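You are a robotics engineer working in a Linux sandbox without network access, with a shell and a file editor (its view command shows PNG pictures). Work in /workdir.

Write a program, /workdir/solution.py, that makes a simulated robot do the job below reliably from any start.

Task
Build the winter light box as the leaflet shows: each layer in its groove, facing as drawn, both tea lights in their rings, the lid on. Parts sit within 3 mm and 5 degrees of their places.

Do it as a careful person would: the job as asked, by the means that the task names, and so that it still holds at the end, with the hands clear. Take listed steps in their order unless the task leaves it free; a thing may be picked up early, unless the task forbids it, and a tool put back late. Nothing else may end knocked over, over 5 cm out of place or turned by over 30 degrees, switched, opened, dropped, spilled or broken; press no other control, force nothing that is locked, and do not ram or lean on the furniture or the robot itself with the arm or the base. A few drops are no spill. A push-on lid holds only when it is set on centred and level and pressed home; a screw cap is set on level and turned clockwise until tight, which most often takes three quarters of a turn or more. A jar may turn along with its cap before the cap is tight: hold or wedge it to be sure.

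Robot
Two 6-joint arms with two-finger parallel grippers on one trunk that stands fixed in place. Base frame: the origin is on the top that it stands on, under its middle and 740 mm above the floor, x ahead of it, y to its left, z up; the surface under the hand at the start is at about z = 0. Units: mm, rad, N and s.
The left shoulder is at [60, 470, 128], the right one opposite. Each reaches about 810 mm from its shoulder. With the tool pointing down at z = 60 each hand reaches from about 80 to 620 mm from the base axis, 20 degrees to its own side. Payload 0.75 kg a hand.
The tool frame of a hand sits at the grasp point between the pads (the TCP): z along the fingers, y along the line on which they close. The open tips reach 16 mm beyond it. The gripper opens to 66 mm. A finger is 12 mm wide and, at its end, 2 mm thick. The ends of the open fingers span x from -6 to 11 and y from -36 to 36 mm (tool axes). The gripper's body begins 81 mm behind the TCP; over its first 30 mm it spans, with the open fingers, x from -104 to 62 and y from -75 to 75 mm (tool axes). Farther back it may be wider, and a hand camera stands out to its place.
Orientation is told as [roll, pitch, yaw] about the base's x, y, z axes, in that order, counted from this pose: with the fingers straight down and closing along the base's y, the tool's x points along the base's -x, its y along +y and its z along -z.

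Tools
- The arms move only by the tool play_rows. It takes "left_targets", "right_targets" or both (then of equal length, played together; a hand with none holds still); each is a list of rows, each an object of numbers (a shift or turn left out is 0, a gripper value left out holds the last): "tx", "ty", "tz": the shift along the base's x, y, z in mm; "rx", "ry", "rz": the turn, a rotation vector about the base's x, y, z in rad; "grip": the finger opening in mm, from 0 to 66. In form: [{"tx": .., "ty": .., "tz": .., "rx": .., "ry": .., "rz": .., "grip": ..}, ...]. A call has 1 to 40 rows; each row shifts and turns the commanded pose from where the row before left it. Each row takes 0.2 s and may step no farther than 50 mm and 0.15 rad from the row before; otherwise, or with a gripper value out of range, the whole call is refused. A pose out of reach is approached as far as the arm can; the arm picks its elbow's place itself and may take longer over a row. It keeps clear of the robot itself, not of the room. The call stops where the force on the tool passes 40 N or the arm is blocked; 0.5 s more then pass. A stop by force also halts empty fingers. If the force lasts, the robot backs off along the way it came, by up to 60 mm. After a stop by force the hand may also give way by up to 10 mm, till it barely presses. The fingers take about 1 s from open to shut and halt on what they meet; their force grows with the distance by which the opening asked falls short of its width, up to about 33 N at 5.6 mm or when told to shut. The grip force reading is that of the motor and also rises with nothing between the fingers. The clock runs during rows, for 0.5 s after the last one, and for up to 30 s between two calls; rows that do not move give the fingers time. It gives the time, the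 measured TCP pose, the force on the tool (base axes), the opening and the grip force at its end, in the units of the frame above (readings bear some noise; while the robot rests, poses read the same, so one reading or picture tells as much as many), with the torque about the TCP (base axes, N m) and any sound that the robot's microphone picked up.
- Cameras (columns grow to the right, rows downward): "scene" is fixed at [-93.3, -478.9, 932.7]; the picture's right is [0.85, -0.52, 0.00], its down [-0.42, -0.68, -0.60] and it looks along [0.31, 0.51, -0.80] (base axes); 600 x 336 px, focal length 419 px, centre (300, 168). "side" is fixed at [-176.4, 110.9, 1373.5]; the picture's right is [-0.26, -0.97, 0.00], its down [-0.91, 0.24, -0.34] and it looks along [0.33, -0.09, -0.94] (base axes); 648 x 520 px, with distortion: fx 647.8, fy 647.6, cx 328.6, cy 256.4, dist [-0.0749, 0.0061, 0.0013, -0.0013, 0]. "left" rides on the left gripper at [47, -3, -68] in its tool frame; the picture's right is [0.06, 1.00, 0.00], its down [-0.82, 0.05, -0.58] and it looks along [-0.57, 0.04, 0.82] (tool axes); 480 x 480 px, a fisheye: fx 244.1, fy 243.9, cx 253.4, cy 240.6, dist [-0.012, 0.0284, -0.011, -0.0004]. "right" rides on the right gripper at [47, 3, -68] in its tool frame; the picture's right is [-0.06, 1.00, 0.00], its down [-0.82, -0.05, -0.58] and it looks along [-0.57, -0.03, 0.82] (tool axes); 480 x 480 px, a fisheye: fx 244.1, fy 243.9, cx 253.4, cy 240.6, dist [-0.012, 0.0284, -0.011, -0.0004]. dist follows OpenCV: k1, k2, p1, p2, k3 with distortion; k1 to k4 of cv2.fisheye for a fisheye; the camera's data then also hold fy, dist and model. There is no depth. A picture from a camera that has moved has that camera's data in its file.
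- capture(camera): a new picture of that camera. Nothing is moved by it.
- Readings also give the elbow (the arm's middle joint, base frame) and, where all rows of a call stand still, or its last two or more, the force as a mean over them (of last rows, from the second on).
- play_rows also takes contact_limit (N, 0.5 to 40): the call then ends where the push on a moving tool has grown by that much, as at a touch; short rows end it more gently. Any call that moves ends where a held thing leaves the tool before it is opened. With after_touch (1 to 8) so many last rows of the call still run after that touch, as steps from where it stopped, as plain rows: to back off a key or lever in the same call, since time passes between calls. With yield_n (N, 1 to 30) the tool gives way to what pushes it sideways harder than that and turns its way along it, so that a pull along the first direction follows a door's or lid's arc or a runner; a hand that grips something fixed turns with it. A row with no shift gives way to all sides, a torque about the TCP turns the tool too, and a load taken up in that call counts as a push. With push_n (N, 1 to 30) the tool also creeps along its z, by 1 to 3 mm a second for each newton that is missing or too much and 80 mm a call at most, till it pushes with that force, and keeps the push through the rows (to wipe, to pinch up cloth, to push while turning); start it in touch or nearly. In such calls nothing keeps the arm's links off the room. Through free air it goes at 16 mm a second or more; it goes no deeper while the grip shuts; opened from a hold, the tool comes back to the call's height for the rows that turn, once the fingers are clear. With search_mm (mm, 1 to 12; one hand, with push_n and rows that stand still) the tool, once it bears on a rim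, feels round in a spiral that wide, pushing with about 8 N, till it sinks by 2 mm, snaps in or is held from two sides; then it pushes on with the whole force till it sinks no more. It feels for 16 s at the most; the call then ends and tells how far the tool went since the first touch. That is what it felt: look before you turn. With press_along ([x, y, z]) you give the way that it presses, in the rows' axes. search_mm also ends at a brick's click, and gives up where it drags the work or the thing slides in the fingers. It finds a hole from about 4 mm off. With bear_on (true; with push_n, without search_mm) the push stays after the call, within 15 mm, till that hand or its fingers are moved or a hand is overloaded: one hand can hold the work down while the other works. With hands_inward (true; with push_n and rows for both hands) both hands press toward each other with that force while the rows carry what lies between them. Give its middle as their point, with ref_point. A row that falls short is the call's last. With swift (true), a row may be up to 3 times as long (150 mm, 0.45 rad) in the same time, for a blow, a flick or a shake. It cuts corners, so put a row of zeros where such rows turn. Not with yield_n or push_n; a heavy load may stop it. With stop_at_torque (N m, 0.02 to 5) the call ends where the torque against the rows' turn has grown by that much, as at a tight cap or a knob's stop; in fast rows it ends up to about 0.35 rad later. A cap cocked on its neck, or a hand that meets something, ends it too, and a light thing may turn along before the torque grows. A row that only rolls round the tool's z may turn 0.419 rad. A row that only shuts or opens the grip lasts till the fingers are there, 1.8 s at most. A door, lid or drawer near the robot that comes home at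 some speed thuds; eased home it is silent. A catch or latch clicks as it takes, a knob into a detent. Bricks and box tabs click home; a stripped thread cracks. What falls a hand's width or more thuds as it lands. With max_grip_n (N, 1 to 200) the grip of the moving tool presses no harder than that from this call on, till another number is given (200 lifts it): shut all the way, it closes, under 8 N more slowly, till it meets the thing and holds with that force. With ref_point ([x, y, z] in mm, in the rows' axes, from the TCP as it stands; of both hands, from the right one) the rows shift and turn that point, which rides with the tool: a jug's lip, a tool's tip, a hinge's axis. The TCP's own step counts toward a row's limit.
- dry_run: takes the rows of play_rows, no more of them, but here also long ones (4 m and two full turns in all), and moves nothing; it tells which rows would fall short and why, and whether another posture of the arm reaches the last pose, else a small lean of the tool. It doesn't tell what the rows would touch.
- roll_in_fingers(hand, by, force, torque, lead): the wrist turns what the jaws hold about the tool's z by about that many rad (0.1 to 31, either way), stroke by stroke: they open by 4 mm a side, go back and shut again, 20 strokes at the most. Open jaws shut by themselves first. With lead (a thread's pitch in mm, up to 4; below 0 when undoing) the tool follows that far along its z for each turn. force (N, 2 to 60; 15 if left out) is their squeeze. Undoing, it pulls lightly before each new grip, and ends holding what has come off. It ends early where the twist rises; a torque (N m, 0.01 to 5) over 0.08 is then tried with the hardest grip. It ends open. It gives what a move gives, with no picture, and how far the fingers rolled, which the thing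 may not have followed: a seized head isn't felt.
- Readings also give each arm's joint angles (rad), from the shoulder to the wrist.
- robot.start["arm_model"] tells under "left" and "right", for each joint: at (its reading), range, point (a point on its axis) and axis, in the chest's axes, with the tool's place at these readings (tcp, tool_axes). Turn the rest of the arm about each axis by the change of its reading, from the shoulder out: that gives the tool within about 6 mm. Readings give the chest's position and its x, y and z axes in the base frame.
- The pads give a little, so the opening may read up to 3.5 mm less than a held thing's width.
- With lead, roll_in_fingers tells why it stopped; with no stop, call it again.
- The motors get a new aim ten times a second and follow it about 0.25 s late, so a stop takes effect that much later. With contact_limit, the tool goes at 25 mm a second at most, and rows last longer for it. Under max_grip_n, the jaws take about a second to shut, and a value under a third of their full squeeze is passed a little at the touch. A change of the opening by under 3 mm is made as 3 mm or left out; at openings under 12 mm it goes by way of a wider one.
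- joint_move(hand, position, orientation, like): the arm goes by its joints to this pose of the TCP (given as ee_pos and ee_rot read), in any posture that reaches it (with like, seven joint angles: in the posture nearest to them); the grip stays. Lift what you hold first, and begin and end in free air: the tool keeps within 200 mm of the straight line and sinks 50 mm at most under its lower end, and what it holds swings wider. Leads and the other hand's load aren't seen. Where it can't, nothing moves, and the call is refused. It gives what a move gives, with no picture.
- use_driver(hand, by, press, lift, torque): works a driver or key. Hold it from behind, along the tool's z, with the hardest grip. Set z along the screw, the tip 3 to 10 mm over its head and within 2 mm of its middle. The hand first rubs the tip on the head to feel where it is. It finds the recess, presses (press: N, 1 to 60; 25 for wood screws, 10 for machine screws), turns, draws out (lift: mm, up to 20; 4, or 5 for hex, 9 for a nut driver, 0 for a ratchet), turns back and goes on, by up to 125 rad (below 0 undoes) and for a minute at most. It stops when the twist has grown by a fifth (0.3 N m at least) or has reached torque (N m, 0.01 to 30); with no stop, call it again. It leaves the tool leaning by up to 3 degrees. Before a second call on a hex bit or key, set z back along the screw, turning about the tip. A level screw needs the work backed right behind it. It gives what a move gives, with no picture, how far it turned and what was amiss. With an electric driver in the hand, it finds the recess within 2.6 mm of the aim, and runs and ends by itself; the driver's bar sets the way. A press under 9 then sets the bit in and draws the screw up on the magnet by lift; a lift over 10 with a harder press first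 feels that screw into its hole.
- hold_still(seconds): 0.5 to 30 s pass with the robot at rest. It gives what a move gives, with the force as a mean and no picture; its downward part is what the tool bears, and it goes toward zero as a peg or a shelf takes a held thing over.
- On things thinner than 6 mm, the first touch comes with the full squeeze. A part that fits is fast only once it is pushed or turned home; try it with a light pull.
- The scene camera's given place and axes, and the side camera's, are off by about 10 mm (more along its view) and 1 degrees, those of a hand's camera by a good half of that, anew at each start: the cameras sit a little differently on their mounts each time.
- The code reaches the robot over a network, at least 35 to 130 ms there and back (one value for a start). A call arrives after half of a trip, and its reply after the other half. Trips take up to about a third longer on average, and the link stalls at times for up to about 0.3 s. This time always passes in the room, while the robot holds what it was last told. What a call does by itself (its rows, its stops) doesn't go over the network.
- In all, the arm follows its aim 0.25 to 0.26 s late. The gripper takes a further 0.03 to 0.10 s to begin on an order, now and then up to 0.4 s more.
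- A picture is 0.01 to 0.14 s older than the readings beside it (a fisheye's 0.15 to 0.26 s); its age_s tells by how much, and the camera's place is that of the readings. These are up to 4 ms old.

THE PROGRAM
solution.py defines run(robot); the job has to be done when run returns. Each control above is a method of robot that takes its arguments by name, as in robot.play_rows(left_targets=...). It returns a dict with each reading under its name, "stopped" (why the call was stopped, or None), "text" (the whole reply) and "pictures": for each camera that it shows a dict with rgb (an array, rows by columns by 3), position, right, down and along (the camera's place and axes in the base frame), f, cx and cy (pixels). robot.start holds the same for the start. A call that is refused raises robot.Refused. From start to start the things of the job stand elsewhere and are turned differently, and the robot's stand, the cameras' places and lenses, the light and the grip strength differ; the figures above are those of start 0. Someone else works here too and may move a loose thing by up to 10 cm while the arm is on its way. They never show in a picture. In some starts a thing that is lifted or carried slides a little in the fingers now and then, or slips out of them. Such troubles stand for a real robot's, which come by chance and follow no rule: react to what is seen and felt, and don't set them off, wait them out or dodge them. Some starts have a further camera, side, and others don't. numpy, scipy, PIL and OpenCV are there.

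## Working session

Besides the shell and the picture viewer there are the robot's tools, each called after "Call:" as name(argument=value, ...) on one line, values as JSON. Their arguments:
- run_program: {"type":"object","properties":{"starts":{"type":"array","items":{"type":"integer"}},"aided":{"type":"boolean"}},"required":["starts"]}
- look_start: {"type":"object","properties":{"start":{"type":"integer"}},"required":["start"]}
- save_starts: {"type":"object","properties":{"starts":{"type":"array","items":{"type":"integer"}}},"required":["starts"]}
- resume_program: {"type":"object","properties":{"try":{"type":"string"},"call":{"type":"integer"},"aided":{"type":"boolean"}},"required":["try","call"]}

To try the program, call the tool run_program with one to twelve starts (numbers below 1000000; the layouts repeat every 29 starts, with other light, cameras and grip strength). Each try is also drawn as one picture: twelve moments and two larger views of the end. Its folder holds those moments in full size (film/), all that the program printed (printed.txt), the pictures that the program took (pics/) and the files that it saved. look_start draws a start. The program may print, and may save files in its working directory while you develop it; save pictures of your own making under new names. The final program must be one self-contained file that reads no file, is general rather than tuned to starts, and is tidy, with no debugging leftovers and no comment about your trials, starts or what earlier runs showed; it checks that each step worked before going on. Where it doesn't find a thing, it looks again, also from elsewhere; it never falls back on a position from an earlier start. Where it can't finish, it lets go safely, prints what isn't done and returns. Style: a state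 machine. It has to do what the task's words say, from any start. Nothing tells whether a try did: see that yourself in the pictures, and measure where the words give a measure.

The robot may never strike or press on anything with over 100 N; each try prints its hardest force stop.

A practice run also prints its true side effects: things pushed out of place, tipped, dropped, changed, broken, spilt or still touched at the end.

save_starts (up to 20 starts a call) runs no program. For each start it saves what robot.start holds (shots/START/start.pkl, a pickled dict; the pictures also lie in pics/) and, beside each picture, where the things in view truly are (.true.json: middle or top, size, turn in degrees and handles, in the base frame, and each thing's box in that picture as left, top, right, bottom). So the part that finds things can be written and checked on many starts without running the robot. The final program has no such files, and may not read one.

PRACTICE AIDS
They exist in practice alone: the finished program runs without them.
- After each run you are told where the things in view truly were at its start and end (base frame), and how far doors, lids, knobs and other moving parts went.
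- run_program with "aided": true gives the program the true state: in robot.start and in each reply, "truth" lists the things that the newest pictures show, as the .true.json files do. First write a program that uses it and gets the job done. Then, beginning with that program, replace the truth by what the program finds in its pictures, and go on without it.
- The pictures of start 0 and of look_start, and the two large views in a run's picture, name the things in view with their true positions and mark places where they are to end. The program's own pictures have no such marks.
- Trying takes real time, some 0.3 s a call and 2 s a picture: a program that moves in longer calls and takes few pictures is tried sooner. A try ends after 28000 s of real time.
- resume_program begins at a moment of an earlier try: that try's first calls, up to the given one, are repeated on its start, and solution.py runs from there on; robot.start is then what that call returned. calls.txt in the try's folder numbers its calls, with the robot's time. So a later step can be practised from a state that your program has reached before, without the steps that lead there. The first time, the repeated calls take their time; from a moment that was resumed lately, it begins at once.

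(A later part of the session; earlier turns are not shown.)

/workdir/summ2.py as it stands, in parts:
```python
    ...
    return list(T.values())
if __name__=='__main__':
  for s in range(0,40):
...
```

View /workdir/view/m.png

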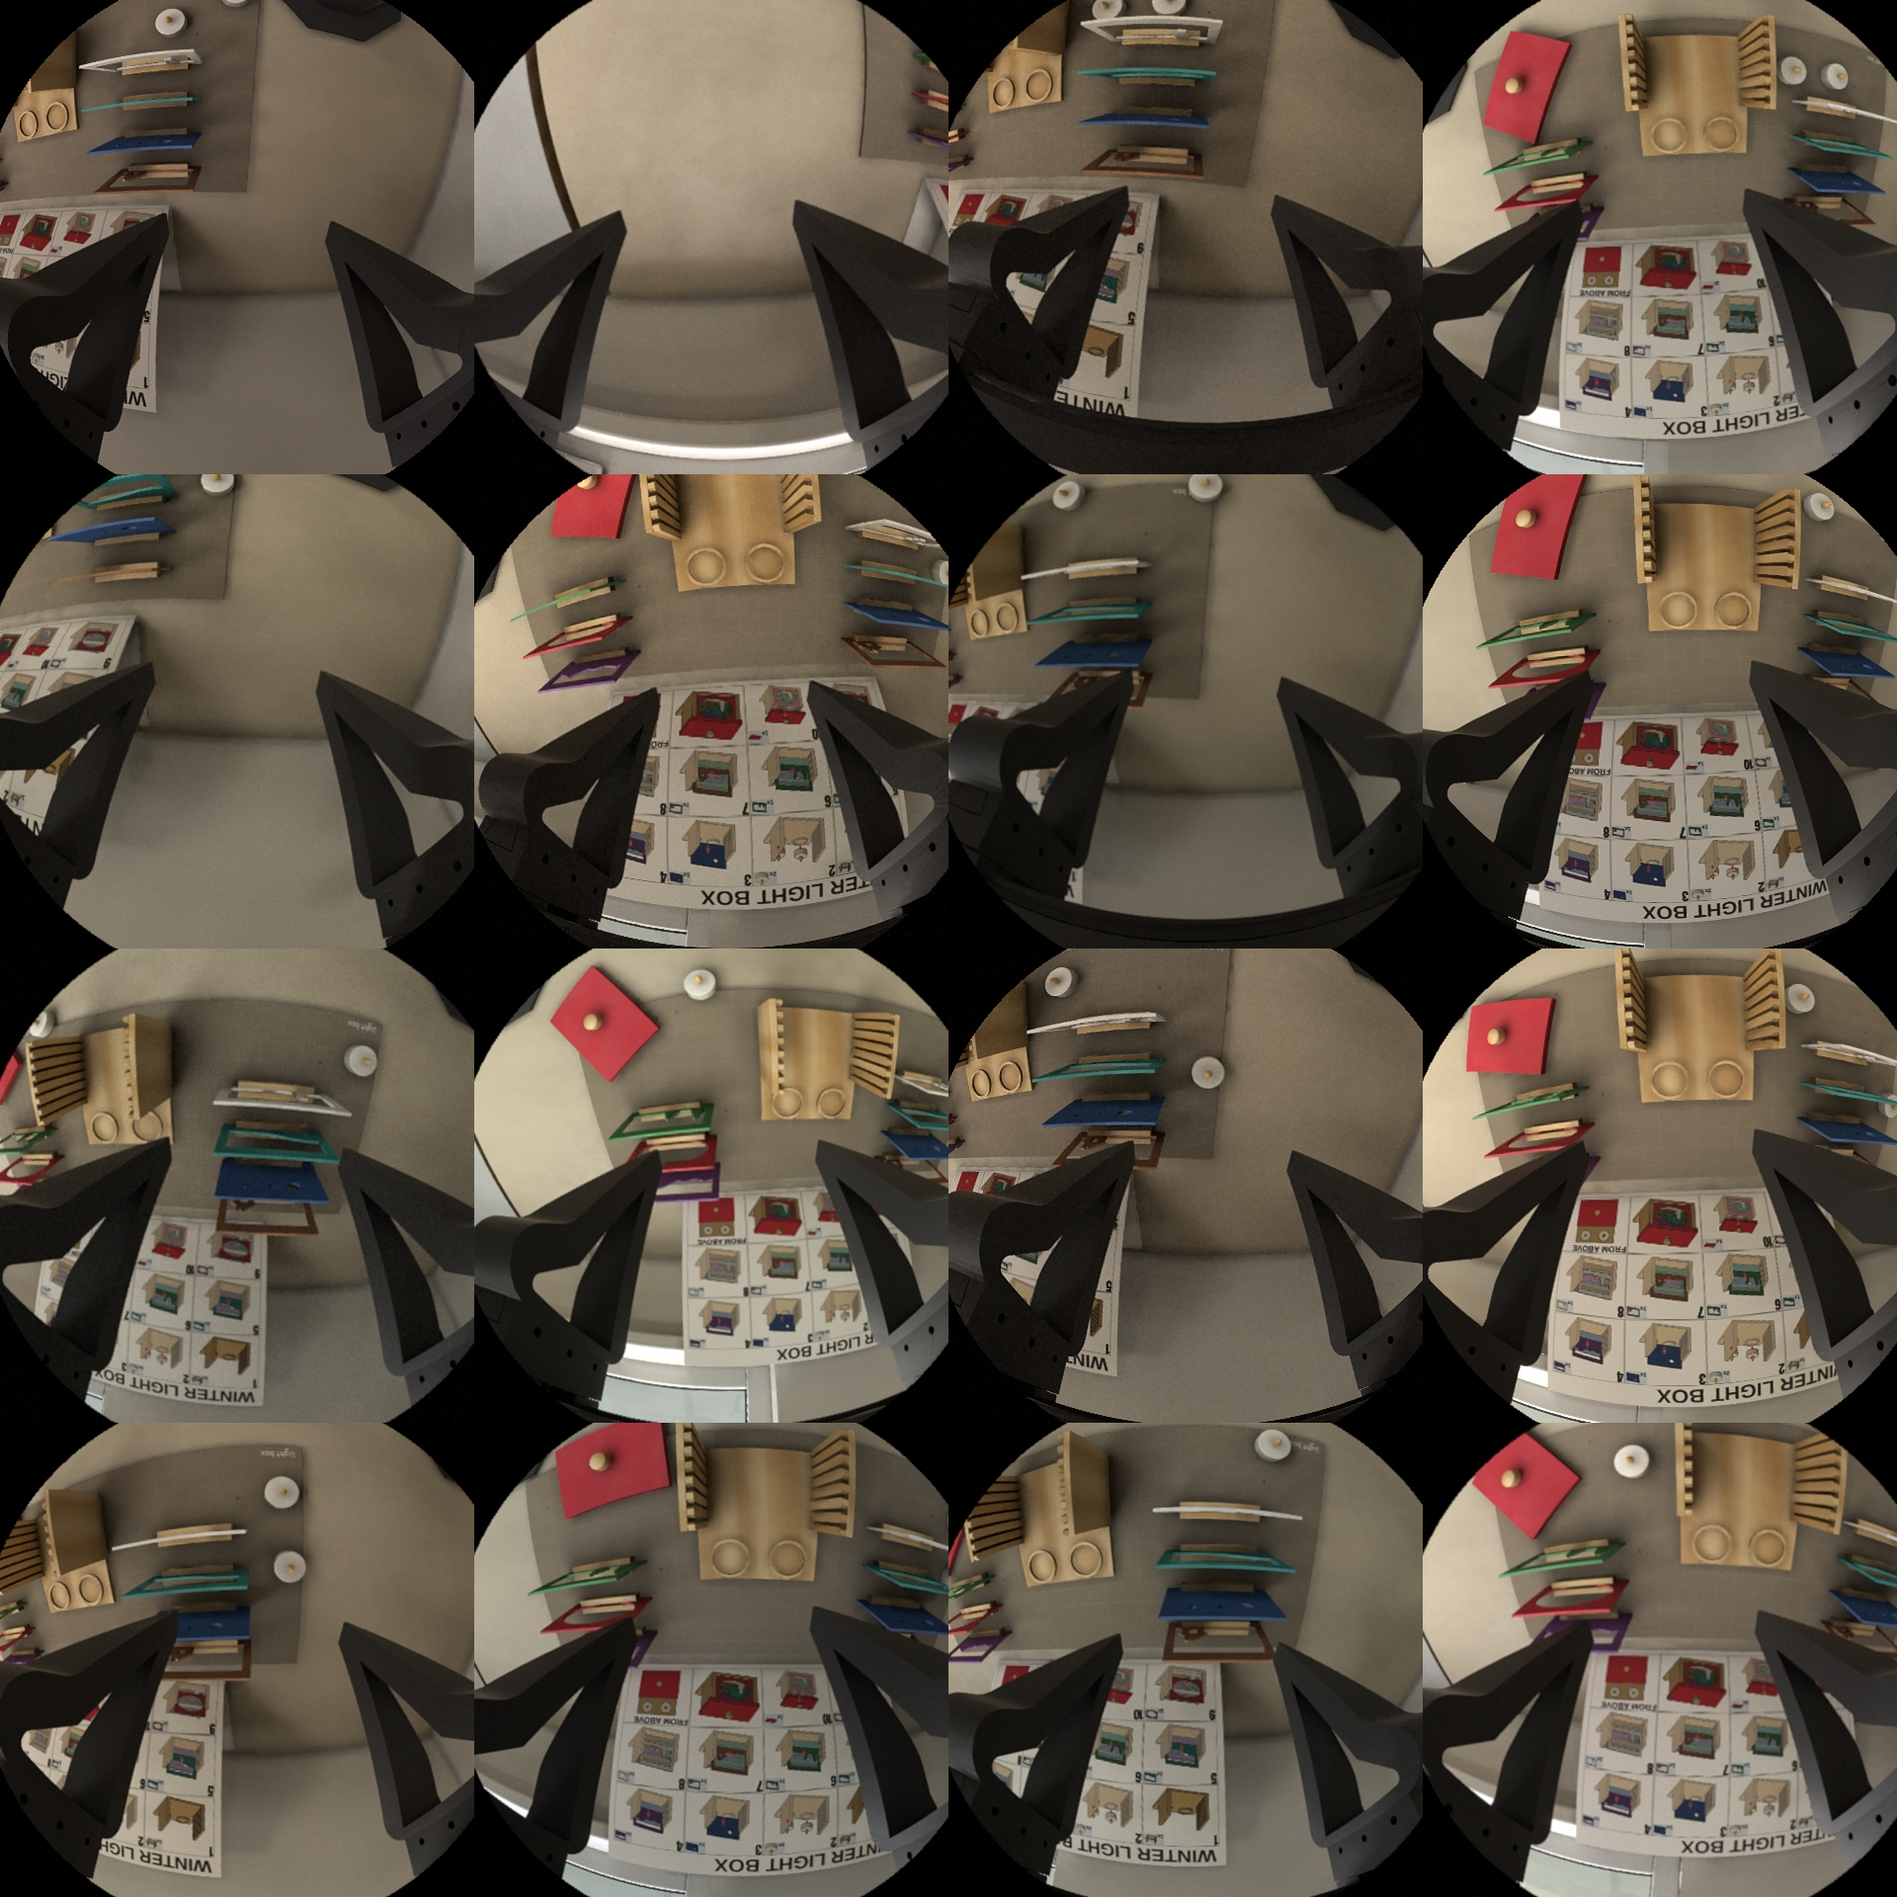

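View /workdir/view/a.png

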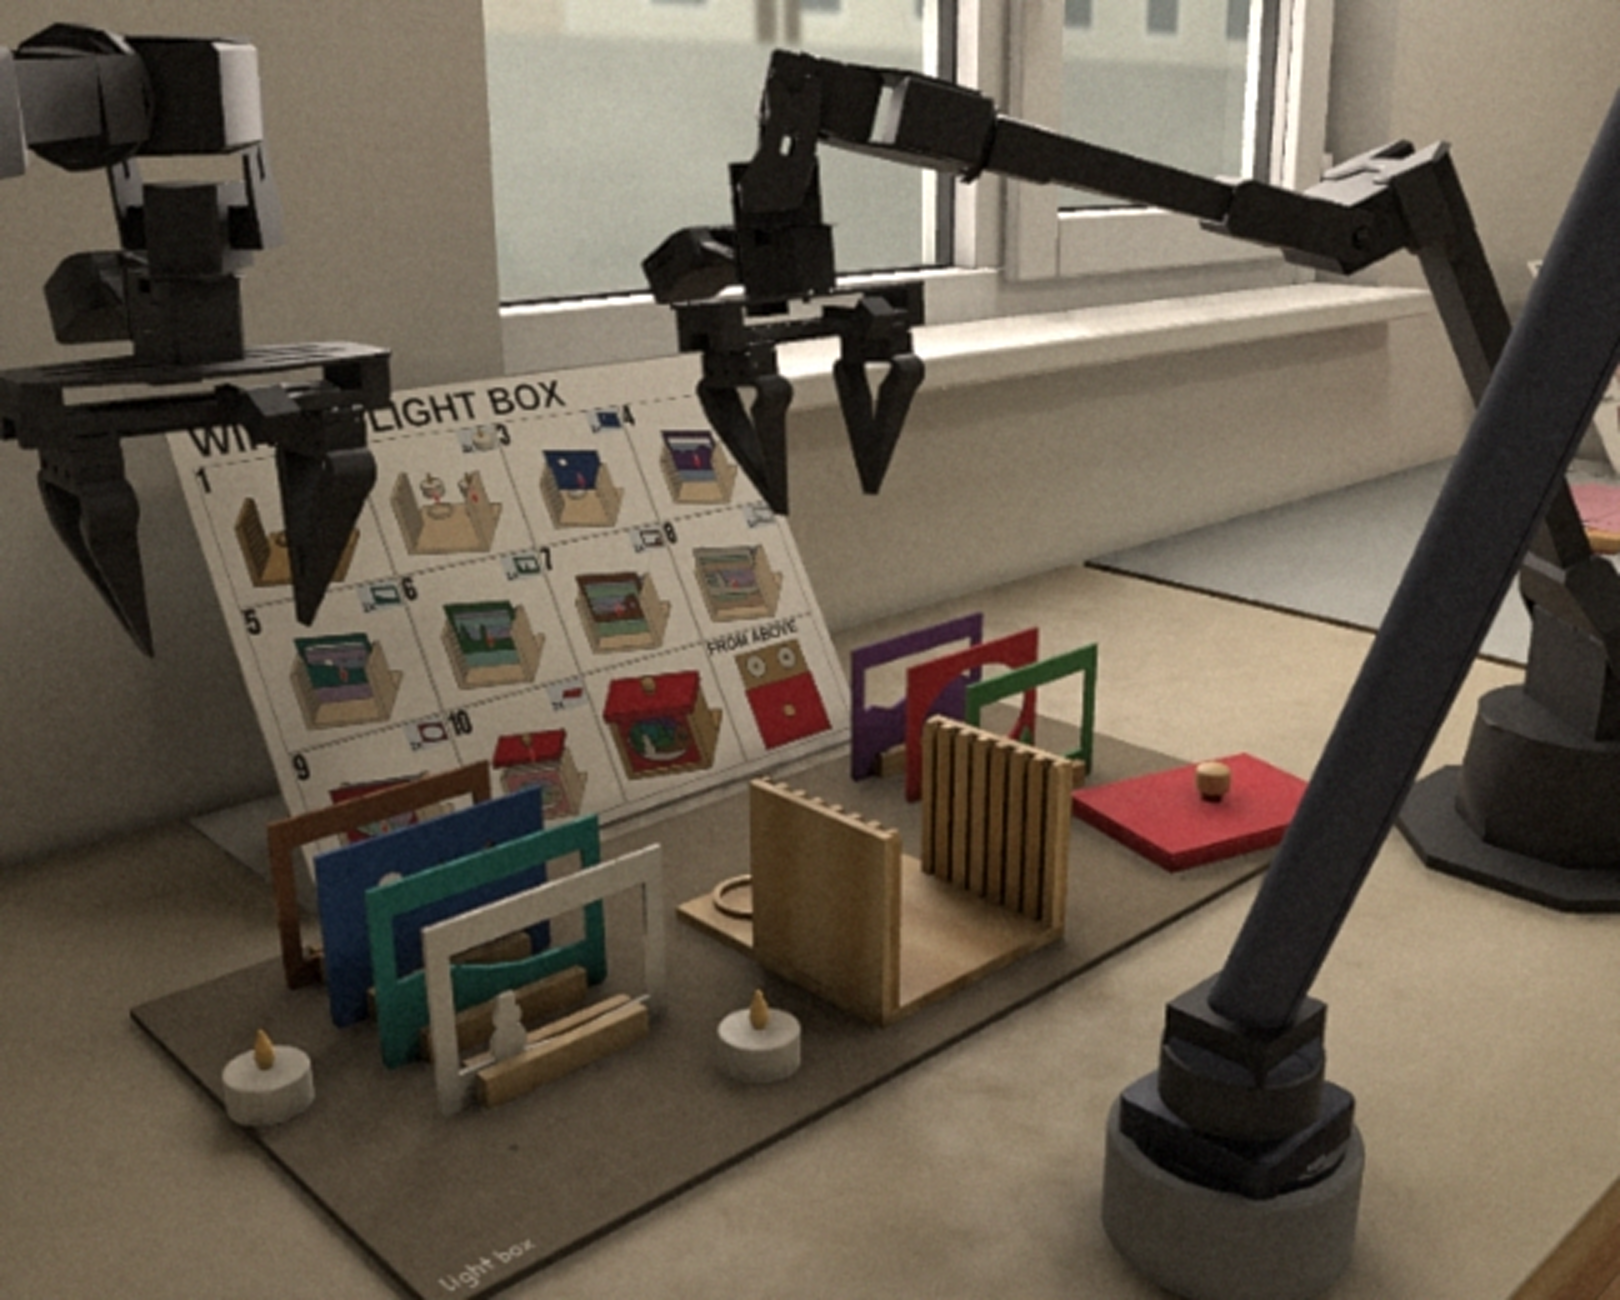

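```bash
cd /workdir; cat > t1.py <<'E'
import pickle,numpy as np
from scipy.spatial.transform import Rotation as Ro
R0=np.diag([-1.,1,-1])
np.set_printoptions(precision=3,suppress=True,linewidth=200)
for s in list(range(0,12))+[29,30]:
    st=pickle.load(open(f'shots/{s}/start.pkl','rb'))
    o=[]
    for h in ['left','right']:
        R=Ro.from_euler('xyz',st[h+'_ee_rot']).as_matrix()@R0
        p=np.array(st[h+'_ee_pos']);c=st['pictures'][h]
        o+=[np.round(R.T@(c['position']-p),1),R.T@c['along'],R.T@c['right'],c['f'],c['cx'],c['cy'],c['dist'][0]]
    print(s,*o)
E
python3 t1.py
cat > solution.py <<'E'
import numpy as np, pickle, math
from scipy.spatial.transform import Rotation as Ro
R0=np.diag([-1.,1,-1])
def rot(rpy): return Ro.from_euler('xyz',rpy).as_matrix()@R0
LOG=[]
class Arm:
    def __init__(s,robot,h):
        s.r=robot;s.h=h;s.last=robot.start
        s.p=np.array(robot.start[h+'_ee_pos']);s.R=rot(robot.start[h+'_ee_rot'])
    def go(s,p,R,step=30,grip=None,**kw):
        d=np.array(p,float)-s.p; w=Ro.from_matrix(R@s.R.T).as_rotvec()
        n=max(1,int(math.ceil(max(np.linalg.norm(d)/step,np.linalg.norm(w)/0.12))))
        row=dict(zip(('tx','ty','tz','rx','ry','rz'),map(float,np.r_[d,w]/n)))
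        if grip is not None: row['grip']=grip
        o=s.r.play_rows(**{s.h+'_targets':[row]*n},**kw)
        s.p=np.array(p,float);s.R=R;s.last=o
        print(s.h,'cmd',np.round(s.p,1),'err',np.round(np.array(o[s.h+'_ee_pos'])-s.p,1),np.round(np.degrees(Ro.from_matrix(rot(o[s.h+'_ee_rot'])@R.T).as_rotvec()),2),o[s.h+'_contact_force'],o['stopped'],list(o.get('pictures',{})),o['time_s'])
        LOG.append(('move',s.h,s.p.copy(),R.copy(),o))
        return o
    def pic(s):
        o=s.r.capture(camera=s.h); LOG.append(('pic',s.h,s.p.copy(),s.R.copy(),o)); return o
def E(yaw,tilt=0,roll=0):
    return Ro.from_euler('z',yaw,degrees=True).as_matrix()@Ro.from_euler('y',-tilt,degrees=True).as_matrix()@Ro.from_euler('x',roll,degrees=True).as_matrix()@R0
def run(robot):
    c=[t for t in robot.start['truth']['things'] if 'grooved' in t['name']][0]['centre'] if isinstance(robot.start['truth'],dict) else [t for t in robot.start['truth'] if 'grooved' in t['name']][0]['centre']
    c=np.array([c[0],c[1],0.])
    L=Arm(robot,'left');Rr=Arm(robot,'right')
    o=L.go(c+[100,200,240],E(0)); print(o['text']); print(o.keys())
    o=L.pic(); print(o['text']); print(o.keys())
    for p,R in [([215,130,190],E(0,10)),([200,130,130],E(0,15)),([215,30,190],E(-10,15)),([200,30,130],E(-10,15)),([150,60,160],E(-40,0)),([20,20,170],E(-30,0)),([-30,0,150],E(-90,0)),([-30,0,125],E(-90,0)),([-30,50,125],E(-90,0)),([-30,0,200],E(-90,0)),([-30,0,200],E(-90,20)),([-30,200,160],E(-90,0)),([53,200,130],E(-90,0)),([-20,200,130],E(0,0)),([-40,200,80],E(0,15)),([-20,200,200],E(0,0))]:
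        L.go(c+p,R);L.pic()
    L.go([300,400,250],E(0))
    Rr.go([300,-350,250],E(0))
    for p,R in [([215,-130,190],E(0,10)),([200,-130,130],E(0,15)),([150,-130,160],E(0,0)),([30,-200,130],E(0,0)),([0,-200,90],E(0,15)),([0,-200,160],E(90,0)),([-30,0,160],E(90,0)),([-30,0,200],E(90,20))]:
        Rr.go(c+p,R);Rr.pic()
    pickle.dump(LOG,open('log.pkl','wb'))
E
```

```text
0 [ 47.   -2.9 -68. ] [-0.575  0.036  0.817] [ 0.06   0.998 -0.002] 244.1 253.4 240.6 -0.012 [ 47.8   3.1 -68.1] [-0.575 -0.034  0.817] [-0.061  0.998 -0.001] 244.1 253.4 240.6 -0.012
1 [ 47.5  -2.5 -68.2] [-0.575  0.034  0.818] [0.059 0.998 0.001] 244.1 253.4 240.6 -0.012 [ 47.4   2.8 -68.2] [-0.575 -0.035  0.817] [-0.061  0.998  0.   ] 244.1 253.4 240.6 -0.012
2 [ 47.3  -2.5 -68.1] [-0.575  0.036  0.817] [ 0.06   0.998 -0.002] 244.1 253.4 240.6 -0.012 [ 47.2   2.4 -68.3] [-0.573 -0.033  0.819] [-0.059  0.998 -0.001] 244.1 253.4 240.6 -0.012
3 [ 47.1  -2.7 -68.3] [-0.575  0.034  0.817] [ 0.059  0.998 -0.   ] 244.1 253.4 240.6 -0.012 [ 47.8   2.5 -68.1] [-0.575 -0.034  0.817] [-0.061  0.998 -0.001] 244.1 253.4 240.6 -0.012
4 [ 46.7  -2.8 -68.6] [-0.574  0.036  0.818] [ 0.061  0.998 -0.001] 244.1 253.4 240.6 -0.012 [ 47.    3.4 -68.1] [-0.575 -0.034  0.817] [-0.06   0.998 -0.001] 244.1 253.4 240.6 -0.012
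5 [ 47.1  -2.6 -68.5] [-0.573  0.035  0.819] [ 0.059  0.998 -0.001] 244.1 253.4 240.6 -0.012 [ 47.7   3.3 -68.3] [-0.574 -0.035  0.818] [-0.06   0.998  0.001] 244.1 253.4 240.6 -0.012
6 [ 46.9  -2.9 -68.3] [-0.573  0.034  0.819] [0.059 0.998 0.   ] 244.1 253.4 240.6 -0.012 [ 46.5   2.7 -68.2] [-0.574 -0.034  0.818] [-0.059  0.998  0.   ] 244.1 253.4 240.6 -0.012
7 [ 47.   -3.  -68.2] [-0.575  0.033  0.818] [0.059 0.998 0.001] 244.1 253.4 240.6 -0.012 [ 46.8   2.1 -68. ] [-0.575 -0.035  0.817] [-0.06   0.998  0.   ] 244.1 253.4 240.6 -0.012
8 [ 46.9  -3.  -68.3] [-0.573  0.034  0.819] [0.06  0.998 0.001] 244.1 253.4 240.6 -0.012 [ 46.    2.8 -68.5] [-0.572 -0.034  0.82 ] [-0.059  0.998 -0.   ] 244.1 253.4 240.6 -0.012
9 [ 46.7  -2.9 -68.3] [-0.573  0.035  0.819] [0.061 0.998 0.   ] 244.1 253.4 240.6 -0.012 [ 46.9   3.7 -68. ] [-0.575 -0.034  0.818] [-0.059  0.998  0.001] 244.1 253.4 240.6 -0.012
10 [ 47.1  -3.  -68.3] [-0.574  0.034  0.818] [0.06  0.998 0.   ] 244.1 253.4 240.6 -0.012 [ 46.9   2.  -68. ] [-0.575 -0.036  0.817] [-0.059  0.998  0.002] 244.1 253.4 240.6 -0.012
11 [ 47.1  -3.1 -68.4] [-0.574  0.036  0.818] [ 0.062  0.998 -0.001] 244.1 253.4 240.6 -0.012 [ 46.7   2.3 -68. ] [-0.575 -0.033  0.817] [-0.058  0.998 -0.001] 244.1 253.4 240.6 -0.012
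29 [ 46.9  -3.  -68.3] [-0.574  0.034  0.818] [ 0.058  0.998 -0.001] 244.1 253.4 240.6 -0.012 [ 47.5   2.  -68.2] [-0.575 -0.034  0.817] [-0.061  0.998 -0.001] 244.1 253.4 240.6 -0.012
30 [ 47.3  -2.8 -68.4] [-0.575  0.035  0.818] [ 0.06   0.998 -0.001] 244.1 253.4 240.6 -0.012 [ 47.8   3.1 -68.1] [-0.575 -0.035  0.817] [-0.061  0.998 -0.   ] 244.1 253.4 240.6 -0.012
```

Call:
run_program(starts=[0], aided=true)

```text
start 0: the program ran to its end; ended at 48 s after 52 calls; force stops 0; side effects: none; picture: runs/004_start0/film.png
truly, at the start (base frame, mm): red oval layer middle [328.0, -170.0, 52.0], turned -90.0 degrees; white snowman layer middle [228.0, 230.0, 52.0], turned -90.0 degrees; brown cottage layer middle [378.0, 230.0, 52.0], turned -90.0 degrees; green fir layer middle [278.0, -170.0, 52.0], turned -90.0 degrees; teal hill layer middle [278.0, 230.0, 52.0], turned -90.0 degrees; purple mountain layer middle [378.0, -170.0, 52.0], turned -90.0 degrees; blue sky layer middle [328.0, 230.0, 52.0], turned -90.0 degrees; battery tea light middle [126.0, 328.0, 25.0], turned -6.0 degrees; battery tea light middle [170.0, 249.0, 25.0], turned 59.0 degrees; red case lid middle [165.0, -243.0, 24.0], turned -92.0 degrees; grooved case middle [225.0, 30.0, 57.0], turned -90.0 degrees; beige project board middle [268.0, 30.0, 11.0], turned -90.0 degrees; light box leaflet middle [536.0, 30.0, 133.0], turned -90.0 degrees
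truly, at the end (base frame, mm): red oval layer middle [328.0, -170.0, 52.0], turned -90.0 degrees; white snowman layer middle [228.0, 230.0, 52.0], turned -90.0 degrees; brown cottage layer middle [378.0, 230.0, 52.0], turned -90.0 degrees; green fir layer middle [278.0, -170.0, 52.0], turned -90.0 degrees; teal hill layer middle [278.0, 230.0, 52.0], turned -90.0 degrees; purple mountain layer middle [378.0, -170.0, 52.0], turned -90.0 degrees; blue sky layer middle [328.0, 230.0, 52.0], turned -90.0 degrees; battery tea light middle [126.0, 328.0, 25.0], turned -6.0 degrees; battery tea light middle [170.0, 249.0, 25.0], turned 59.0 degrees; red case lid middle [165.0, -243.0, 24.0], turned -92.0 degrees; grooved case middle [224.0, 32.0, 57.0], turned -91.0 degrees; beige project board middle [268.0, 30.0, 11.0], turned -90.0 degrees; light box leaflet middle [536.0, 30.0, 133.0], turned -90.0 degrees
-3.6] None [] 3.1
left cmd [425. 160. 130.] err [  0.4   2.7 -10.8] [ 0.78  0.9  -0.08] [9.2, -8.5, -0.1] None [] 4.5
left cmd [440.  60. 190.] err [ 0.5  1.9 -8.8] [0.45 0.32 0.48] [-10.4, 12.1, -4.8] None [] 6.0
left cmd [425.  60. 130.] err [  1.1   2.  -17.6] [ 1.34  0.85 -0.13] [11.5, -12.6, -0.5] None [] 7.3
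left cmd [375.  90. 160.] err [ -2.1  -0.6 -17.5] [1.04 1.07 0.29] [2.3, -2.0, -3.7] None [] 9.1
left cmd [245.  50. 170.] err [ 0.9 -0.3 -8.6] [ 0.69  0.39 -0.54] [6.1, -12.5, 2.2] None [] 10.8
left cmd [195.  30. 150.] err [ 1.3  1.5 -2.9] [0.28 0.52 0.79] [2.5, -6.4, 2.7] None [] 13.3
left cmd [195.  30. 125.] err [1.2 1.8 3. ] [-0.23  0.4   0.73] [0.5, -0.8, 3.2] None [] 14.2
left cmd [195.  80. 125.] err [-1.8 -2.3 -8.3] [ 0.69  0.8  -0.01] [2.2, -11.0, 0.1] None [] 15.4
left cmd [195.  30. 200.] err [ 0.8  3.8 -4. ] [ 0.23  0.69 -0.01] [-2.0, 11.3, -3.6] None [] 16.9
left cmd [195.  30. 200.] err [-2.1 -0.9 -8.2] [ 1.21  0.87 -0.09] [4.0, -11.4, 2.5] None [] 18.2
left cmd [195. 230. 160.] err [-2.3 -0.5  0.6] [-0.52  1.03 -0.02] [2.0, -6.8, 1.5] None [] 20.4
left cmd [278. 230. 130.] err [-4.8  4.7 -0.1] [-0.23  1.32 -0.01] [-5.8, 5.2, -1.8] None [] 21.7
left cmd [205. 230. 130.] err [ 1.2  1.5 -0.1] [ 0.52 -0.29 -0.17] [5.2, -6.7, 0.7] None [] 25.2
left cmd [185. 230.  80.] err [-0.7  1.1  3.5] [ 0.   -0.41  0.29] [1.4, -1.2, 2.8] None [] 26.5
left cmd [205. 230. 200.] err [-3.   1.1 -2. ] [ 0.4  -0.8   0.12] [-3.6, 4.4, -3.3] None [] 28.3
left cmd [300. 400. 250.] err [-3.2 -0.1  1. ] [-0.11 -0.11  0.23] [-5.6, 0.5, -4.5] None [] 30.4
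right cmd [ 300. -350.  250.] err [ 1.7 -2.  -1. ] [-0.57  0.17  0.17] [5.1, 2.0, 0.6] None [] 32.2
right cmd [ 440. -100.  190.] err [-3.7 -4.  -5.5] [-1.02  0.2   0.22] [-9.7, -11.5, -4.4] None [] 34.8
right cmd [ 425. -100.  130.] err [ -0.3  -2.4 -12. ] [-1.55  0.79 -0.12] [11.0, 11.2, 0.7] None [] 36.1
right cmd [ 375. -100.  160.] err [ -0.2  -4.6 -14.1] [-2.18  0.24 -0.4 ] [-1.8, -2.0, -4.5] None [] 37.5
right cmd [ 255. -170.  130.] err [ 1.   0.8 -2.6] [-1.2  -0.29  0.11] [5.0, 8.5, 0.0] None [] 39.4
right cmd [ 225. -170.   90.] err [-0.5 -1.2 -0.2] [-1.   -0.02  0.25] [3.1, 7.8, -1.3] None [] 40.7
right cmd [ 225. -170.  160.] err [-2.7 -3.1 -1.5] [ 0.12  0.52 -0.22] [-4.3, -6.2, -3.3] None [] 44.2
right cmd [195.  30. 160.] err [-0.1 -1.6 -5.3] [-0.29  0.4   0.41] [-4.5, -16.0, -4.7] None [] 46.4
right cmd [195.  30. 200.] err [ -1.1   1.7 -12.6] [-1.09  0.65 -0.27] [4.3, 13.3, 2.1] None [] 47.8
```

```bash
cd /workdir; ls runs/004_start0 runs/004_start0/pics | head -80; head -60 runs/004_start0/printed.txt; head -5 runs/004_start0/calls.txt; cat > mont.py <<'E'
import cv2,numpy as np,sys
def mont(ims,n,out='view/m.png',sc=1):
    ims=[cv2.resize(i,None,fx=sc,fy=sc,interpolation=cv2.INTER_CUBIC) if sc!=1 else i for i in ims]
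    H=max(i.shape[0] for i in ims);W=max(i.shape[1] for i in ims)
    ims=[cv2.copyMakeBorder(i,0,H-i.shape[0],0,W-i.shape[1],0) for i in ims]
    while len(ims)%n: ims.append(np.zeros_like(ims[0]))
    cv2.imwrite(out,np.vstack([np.hstack(ims[i:i+n]) for i in range(0,len(ims),n)]))
if __name__=='__main__':
    n=int(sys.argv[1]);sc=float(sys.argv[2]);ims=[]
    for f in sys.argv[3:]:
        i=cv2.imread(f);cv2.putText(i,f.split('/')[-1][:-4],(2,12),0,0.4,(0,255,255),1);ims.append(i)
    mont(ims,n,sc=sc)
E
python3 mont.py 5 0.8 $(ls runs/004_start0/pics/*.png | grep -v 000_)
```

```text
runs/004_start0:
calls.txt
film
film.png
log.pkl
pics
printed.txt
solution.py

runs/004_start0/pics:
000_left.json
000_left.png
000_right.json
000_right.png
000_scene.json
000_scene.png
000_side.json
000_side.png
002_left.json
002_left.png
004_left.json
004_left.png
006_left.json
006_left.png
009_left.json
009_left.png
011_left.json
011_left.png
013_left.json
013_left.png
015_left.json
015_left.png
018_left.json
018_left.png
020_left.json
020_left.png
022_left.json
022_left.png
024_left.json
024_left.png
026_left.json
026_left.png
029_left.json
029_left.png
031_left.json
031_left.png
034_left.json
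034_left.png
036_left.json
036_left.png
038_left.json
038_left.png
043_right.json
043_right.png
046_right.json
046_right.png
048_right.json
048_right.png
050_right.json
050_right.png
052_right.json
052_right.png
055_right.json
055_right.png
057_right.json
057_right.png
059_right.json
059_right.png
left cmd [325. 230. 240.] err [-2.3  2.2 -2.6] [ 0.52  0.4  -0.  ] [-5.8, 6.8, -4.2] None [] 1.4
time_s: 1.4
left_ee_pos: [322.7, 232.2, 237.4]
left_ee_rot: [0.009, 0.007, 0.0]
left_contact_force: [-5.8, 6.8, -4.2]
left_ft_torque: [0.05, 0.14, -0.11]
left_opening: 66.0
left_grasp_force: 0.0
left_joint angles: [0.737, -0.009, 0.0, 1.552, 0.0, 1.611, 0.737]
left_elbow: [102.0, 432.1, 429.1]
right_ee_pos: [394.5, -469.2, 202.0]
right_ee_rot: [-0.002, 0.021, 0.009]
right_contact_force: [0.9, -0.5, 0.0]
right_ft_torque: [0.07, 0.02, 0.04]
right_opening: 66.0
right_grasp_force: 0.1
right_joint angles: [0.003, -0.065, 0.0, 1.733, -0.002, 1.494, -0.005]
right_elbow: [99.9, -470.0, 431.1]
left joints allow a turn about the tool's z of: [3.665, -2.269]
chest position: [0.0, 0.1, 128.0]
chest axes: [[1.0, 0.0, 0.0], [0.0, 1.0, 0.0], [0.0, 0.0, 1.0]]
dict_keys(['stopped', 'text', 'time_s', 'left_ee_pos', 'left_ee_rot', 'left_contact_force', 'left_ft_torque', 'left_opening', 'left_grasp_force', 'left_joint angles', 'left_elbow', 'right_ee_pos', 'right_ee_rot', 'right_contact_force', 'right_ft_torque', 'right_opening', 'right_grasp_force', 'right_joint angles', 'right_elbow', "left joints allow a turn about the tool's z of", 'chest position', 'chest axes', 'truth', 'pictures'])
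taken
dict_keys(['stopped', 'text', 'taken', 'truth', 'pictures'])
left cmd [440. 160. 190.] err [-3.9  1.3 -3.9] [ 0.68  0.6  -0.29] [-8.6, 7.5, -3.6] None [] 3.1
left cmd [425. 160. 130.] err [  0.4   2.7 -10.8] [ 0.78  0.9  -0.08] [9.2, -8.5, -0.1] None [] 4.5
left cmd [440.  60. 190.] err [ 0.5  1.9 -8.8] [0.45 0.32 0.48] [-10.4, 12.1, -4.8] None [] 6.0
left cmd [425.  60. 130.] err [  1.1   2.  -17.6] [ 1.34  0.85 -0.13] [11.5, -12.6, -0.5] None [] 7.3
left cmd [375.  90. 160.] err [ -2.1  -0.6 -17.5] [1.04 1.07 0.29] [2.3, -2.0, -3.7] None [] 9.1
left cmd [245.  50. 170.] err [ 0.9 -0.3 -8.6] [ 0.69  0.39 -0.54] [6.1, -12.5, 2.2] None [] 10.8
left cmd [195.  30. 150.] err [ 1.3  1.5 -2.9] [0.28 0.52 0.79] [2.5, -6.4, 2.7] None [] 13.3
left cmd [195.  30. 125.] err [1.2 1.8 3. ] [-0.23  0.4   0.73] [0.5, -0.8, 3.2] None [] 14.2
left cmd [195.  80. 125.] err [-1.8 -2.3 -8.3] [ 0.69  0.8  -0.01] [2.2, -11.0, 0.1] None [] 15.4
left cmd [195.  30. 200.] err [ 0.8  3.8 -4. ] [ 0.23  0.69 -0.01] [-2.0, 11.3, -3.6] None [] 16.9
left cmd [195.  30. 200.] err [-2.1 -0.9 -8.2] [ 1.21  0.87 -0.09] [4.0, -11.4, 2.5] None [] 18.2
left cmd [195. 230. 160.] err [-2.3 -0.5  0.6] [-0.52  1.03 -0.02] [2.0, -6.8, 1.5] None [] 20.4
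left cmd [278. 230. 130.] err [-4.8  4.7 -0.1] [-0.23  1.32 -0.01] [-5.8, 5.2, -1.8] None [] 21.7
left cmd [205. 230. 130.] err [ 1.2  1.5 -0.1] [ 0.52 -0.29 -0.17] [5.2, -6.7, 0.7] None [] 25.2
left cmd [185. 230.  80.] err [-0.7  1.1  3.5] [ 0.   -0.41  0.29] [1.4, -1.2, 2.8] None [] 26.5
left cmd [205. 230. 200.] err [-3.   1.1 -2. ] [ 0.4  -0.8   0.12] [-3.6, 4.4, -3.3] None [] 28.3
left cmd [300. 400. 250.] err [-3.2 -0.1  1. ] [-0.11 -0.11  0.23] [-5.6, 0.5, -4.5] None [] 30.4
right cmd [ 300. -350.  250.] err [ 1.7 -2.  -1. ] [-0.57  0.17  0.17] [5.1, 2.0, 0.6] None [] 32.2
right cmd [ 440. -100.  190.] err [-3.7 -4.  -5.5] [-1.02  0.2   0.22] [-9.7, -11.5, -4.4] None [] 34.8
right cmd [ 425. -100.  130.] err [ -0.3  -2.4 -12. ] [-1.55  0.79 -0.12] [11.0, 11.2, 0.7] None [] 36.1
right cmd [ 375. -100.  160.] err [ -0.2  -4.6 -14.1] [-2.18  0.24 -0.4 ] [-1.8, -2.0, -4.5] None [] 37.5
right cmd [ 255. -170.  130.] err [ 1.   0.8 -2.6] [-1.2  -0.29  0.11] [5.0, 8.5, 0.0] None [] 39.4
right cmd [ 225. -170.   90.] err [-0.5 -1.2 -0.2] [-1.   -0.02  0.25] [3.1, 7.8, -1.3] None [] 40.7
right cmd [ 225. -170.  160.] err [-2.7 -3.1 -1.5] [ 0.12  0.52 -0.22] [-4.3, -6.2, -3.3] None [] 44.2
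right cmd [195.  30. 160.] err [-0.1 -1.6 -5.3] [-0.29  0.4   0.41] [-4.5, -16.0, -4.7] None [] 46.4
right cmd [195.  30. 200.] err [ -1.1   1.7 -12.6] [-1.09  0.65 -0.27] [4.3, 13.3, 2.1] None [] 47.8
1 1.4 s play_rows
2 1.5 s capture
3 3.1 s play_rows
4 3.2 s capture
5 4.5 s play_rows
```

View /workdir/view/m.png

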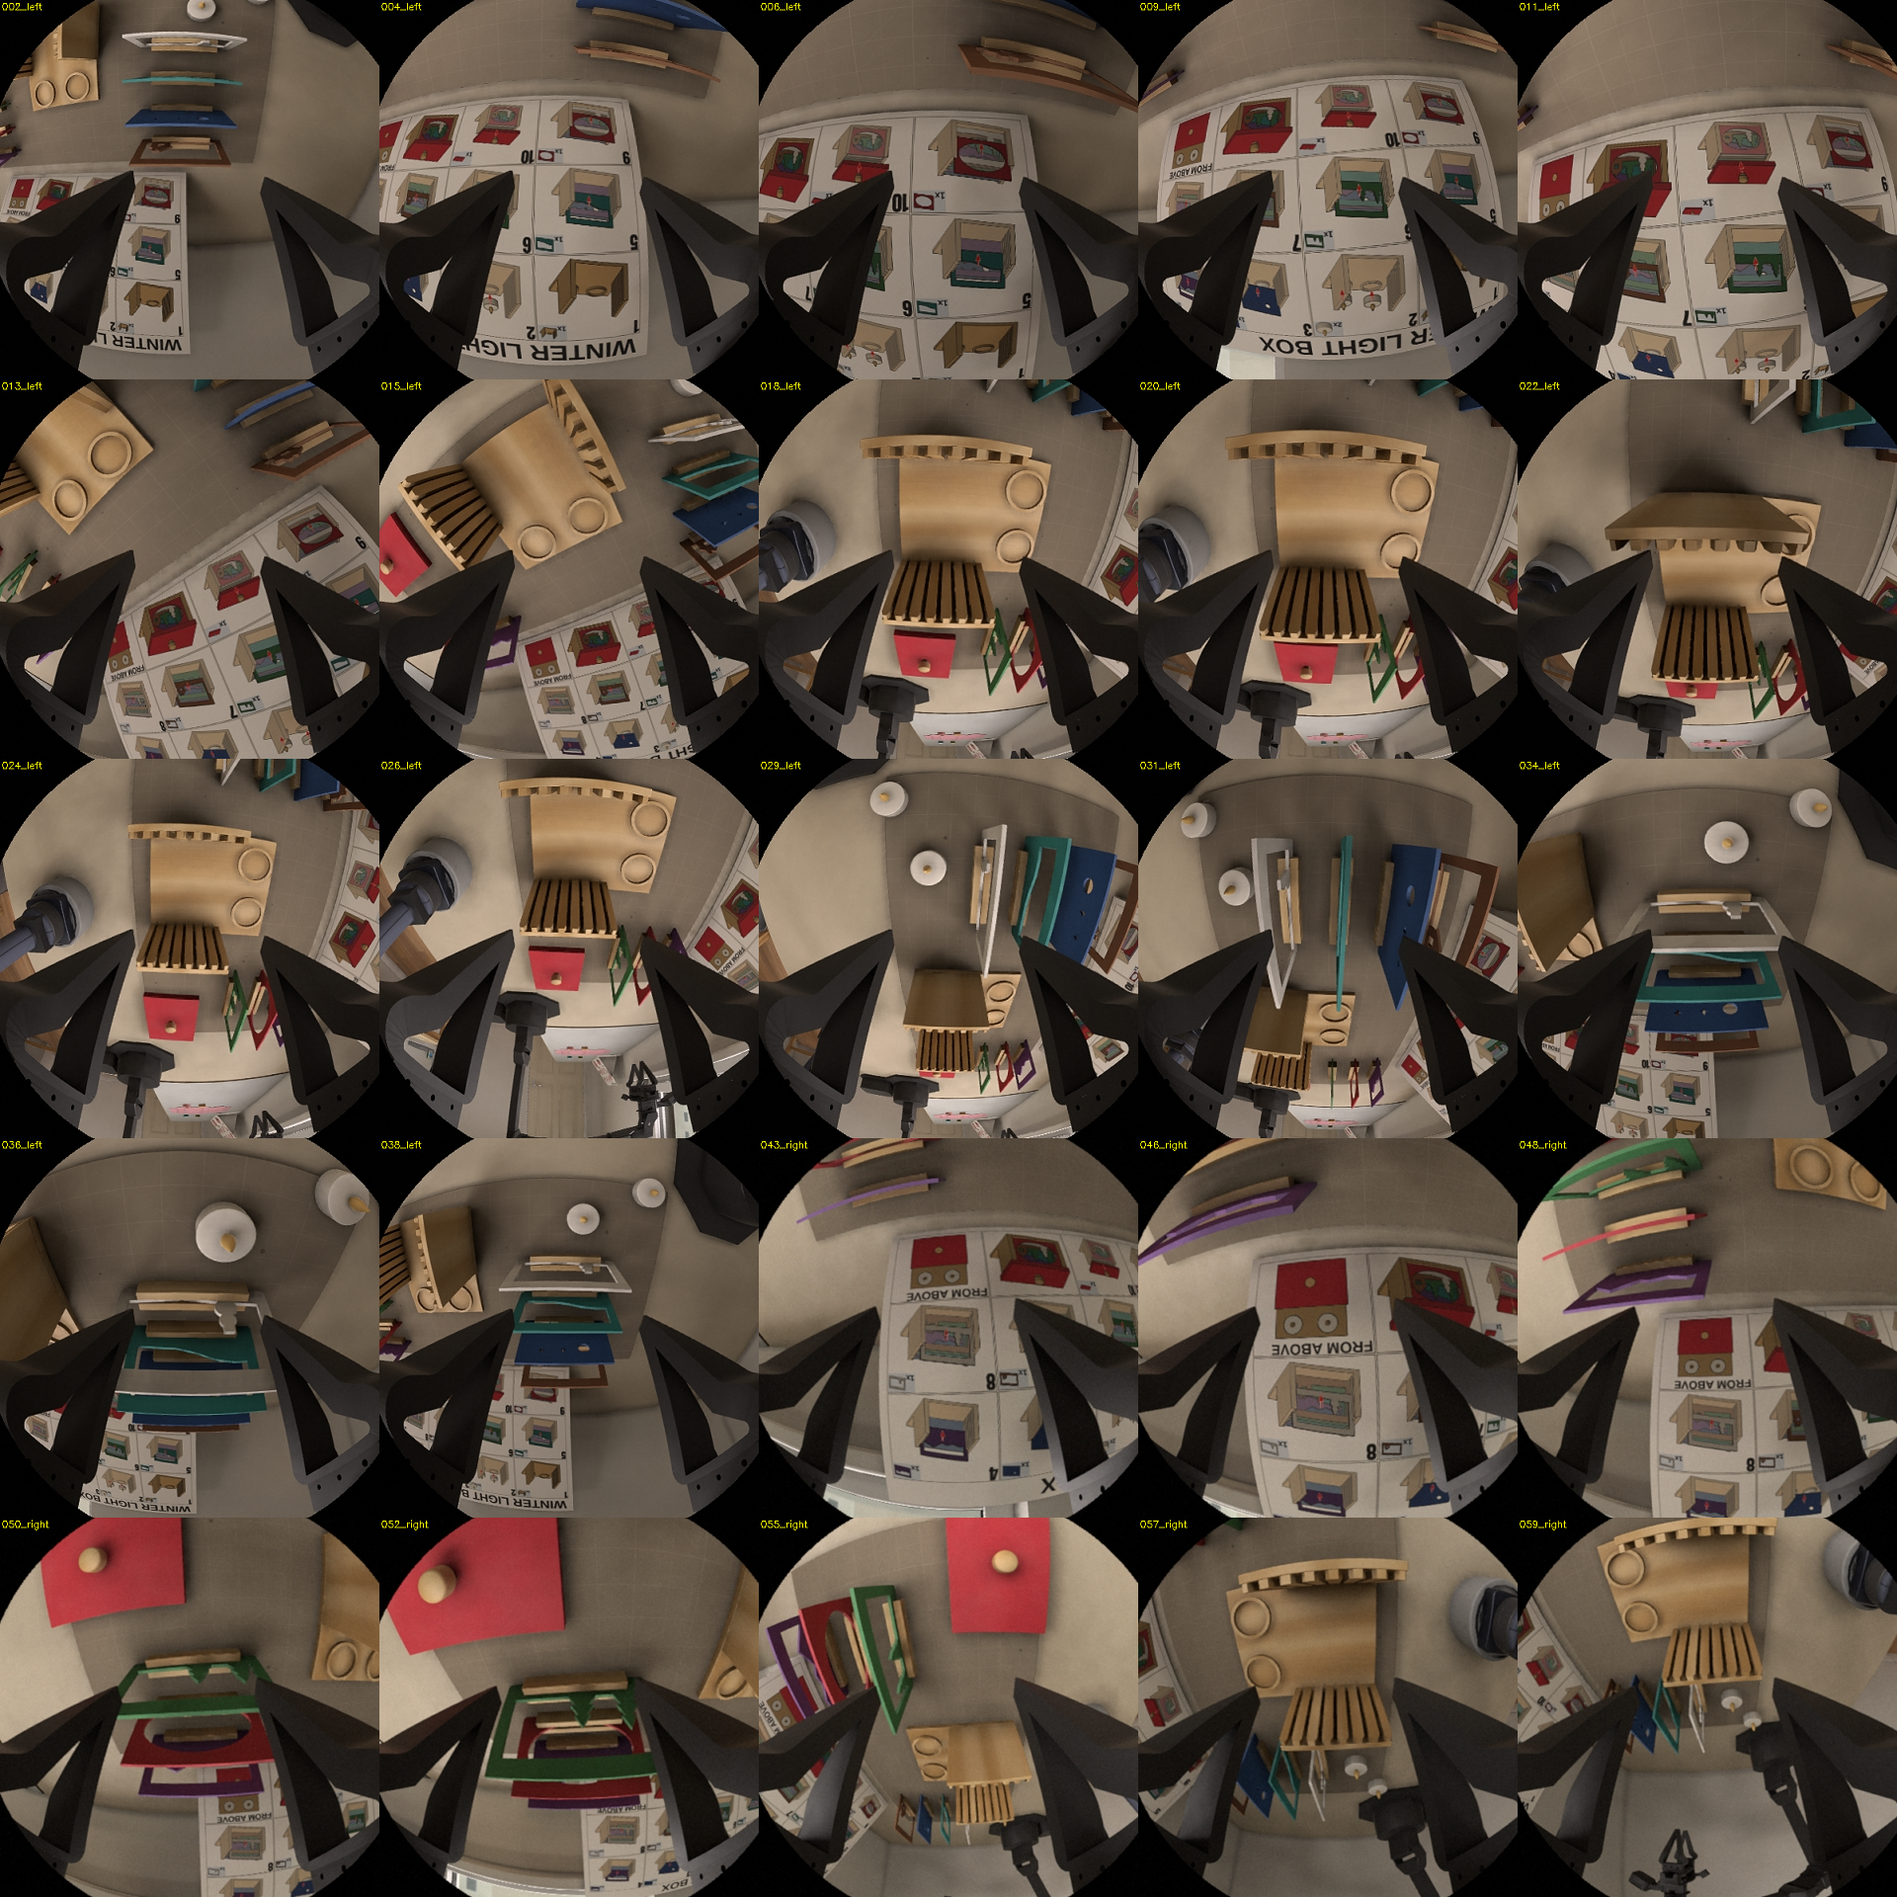

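```bash
cd /workdir; cat > vis.py <<'E'
import cv2,numpy as np,pickle,json
from mont import mont
def load(f):
    c=json.load(open(f[:-4]+'.json')); c['rgb']=cv2.imread(f)[:,:,::-1].copy(); return c
def proj(c,P):
    R=np.array([c['right'],c['down'],c['along']]);q=(P-np.array(c['position']))@R.T
    if c.get('model')=='fisheye':
        r=np.hypot(q[...,0],q[...,1])+1e-9;t=np.arctan2(r,q[...,2]);k=c['dist'];t2=t*t
        d=t*(1+t2*(k[0]+t2*(k[1]+t2*(k[2]+t2*k[3]))))/r
        return np.stack([c['f']*d*q[...,0]+c['cx'],c['fy']*d*q[...,1]+c['cy']],-1)
    x=q[...,0]/q[...,2];y=q[...,1]/q[...,2]
    if 'dist' in c:
        k=c['dist'];r2=x*x+y*y;g=1+r2*(k[0]+r2*(k[1]+r2*k[4]))
        x,y=x*g+2*k[2]*x*y+k[3]*(r2+2*x*x),y*g+k[2]*(r2+2*y*y)+2*k[3]*x*y
    return np.stack([c['f']*x+c['cx'],c.get('fy',c['f'])*y+c['cy']],-1)
def plane(c,o,u,v,W,H,res):
    a,b=np.meshgrid(np.arange(0,W,res),np.arange(0,H,res))
    P=np.array(o,float)+a[...,None]*np.array(u,float)+b[...,None]*np.array(v,float)
    m=proj(c,P).astype(np.float32)
    return cv2.remap(c['rgb'][:,:,::-1],m[...,0],m[...,1],cv2.INTER_CUBIC)
E
python3 -c "
from vis import *
d='runs/004_start0/pics/'
v=np.array([-0.42,0,-0.907])
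ims=[np.clip(plane(load(d+f+'.png'),[570,y,265],[0,-1,0],v,300,300,0.4)*1.5,0,255).astype(np.uint8) for f,y in [('006_left',260),('011_left',180),('046_right',80),('009_left',180)]]
mont(ims,2)
"
```

```text
(no output)
```

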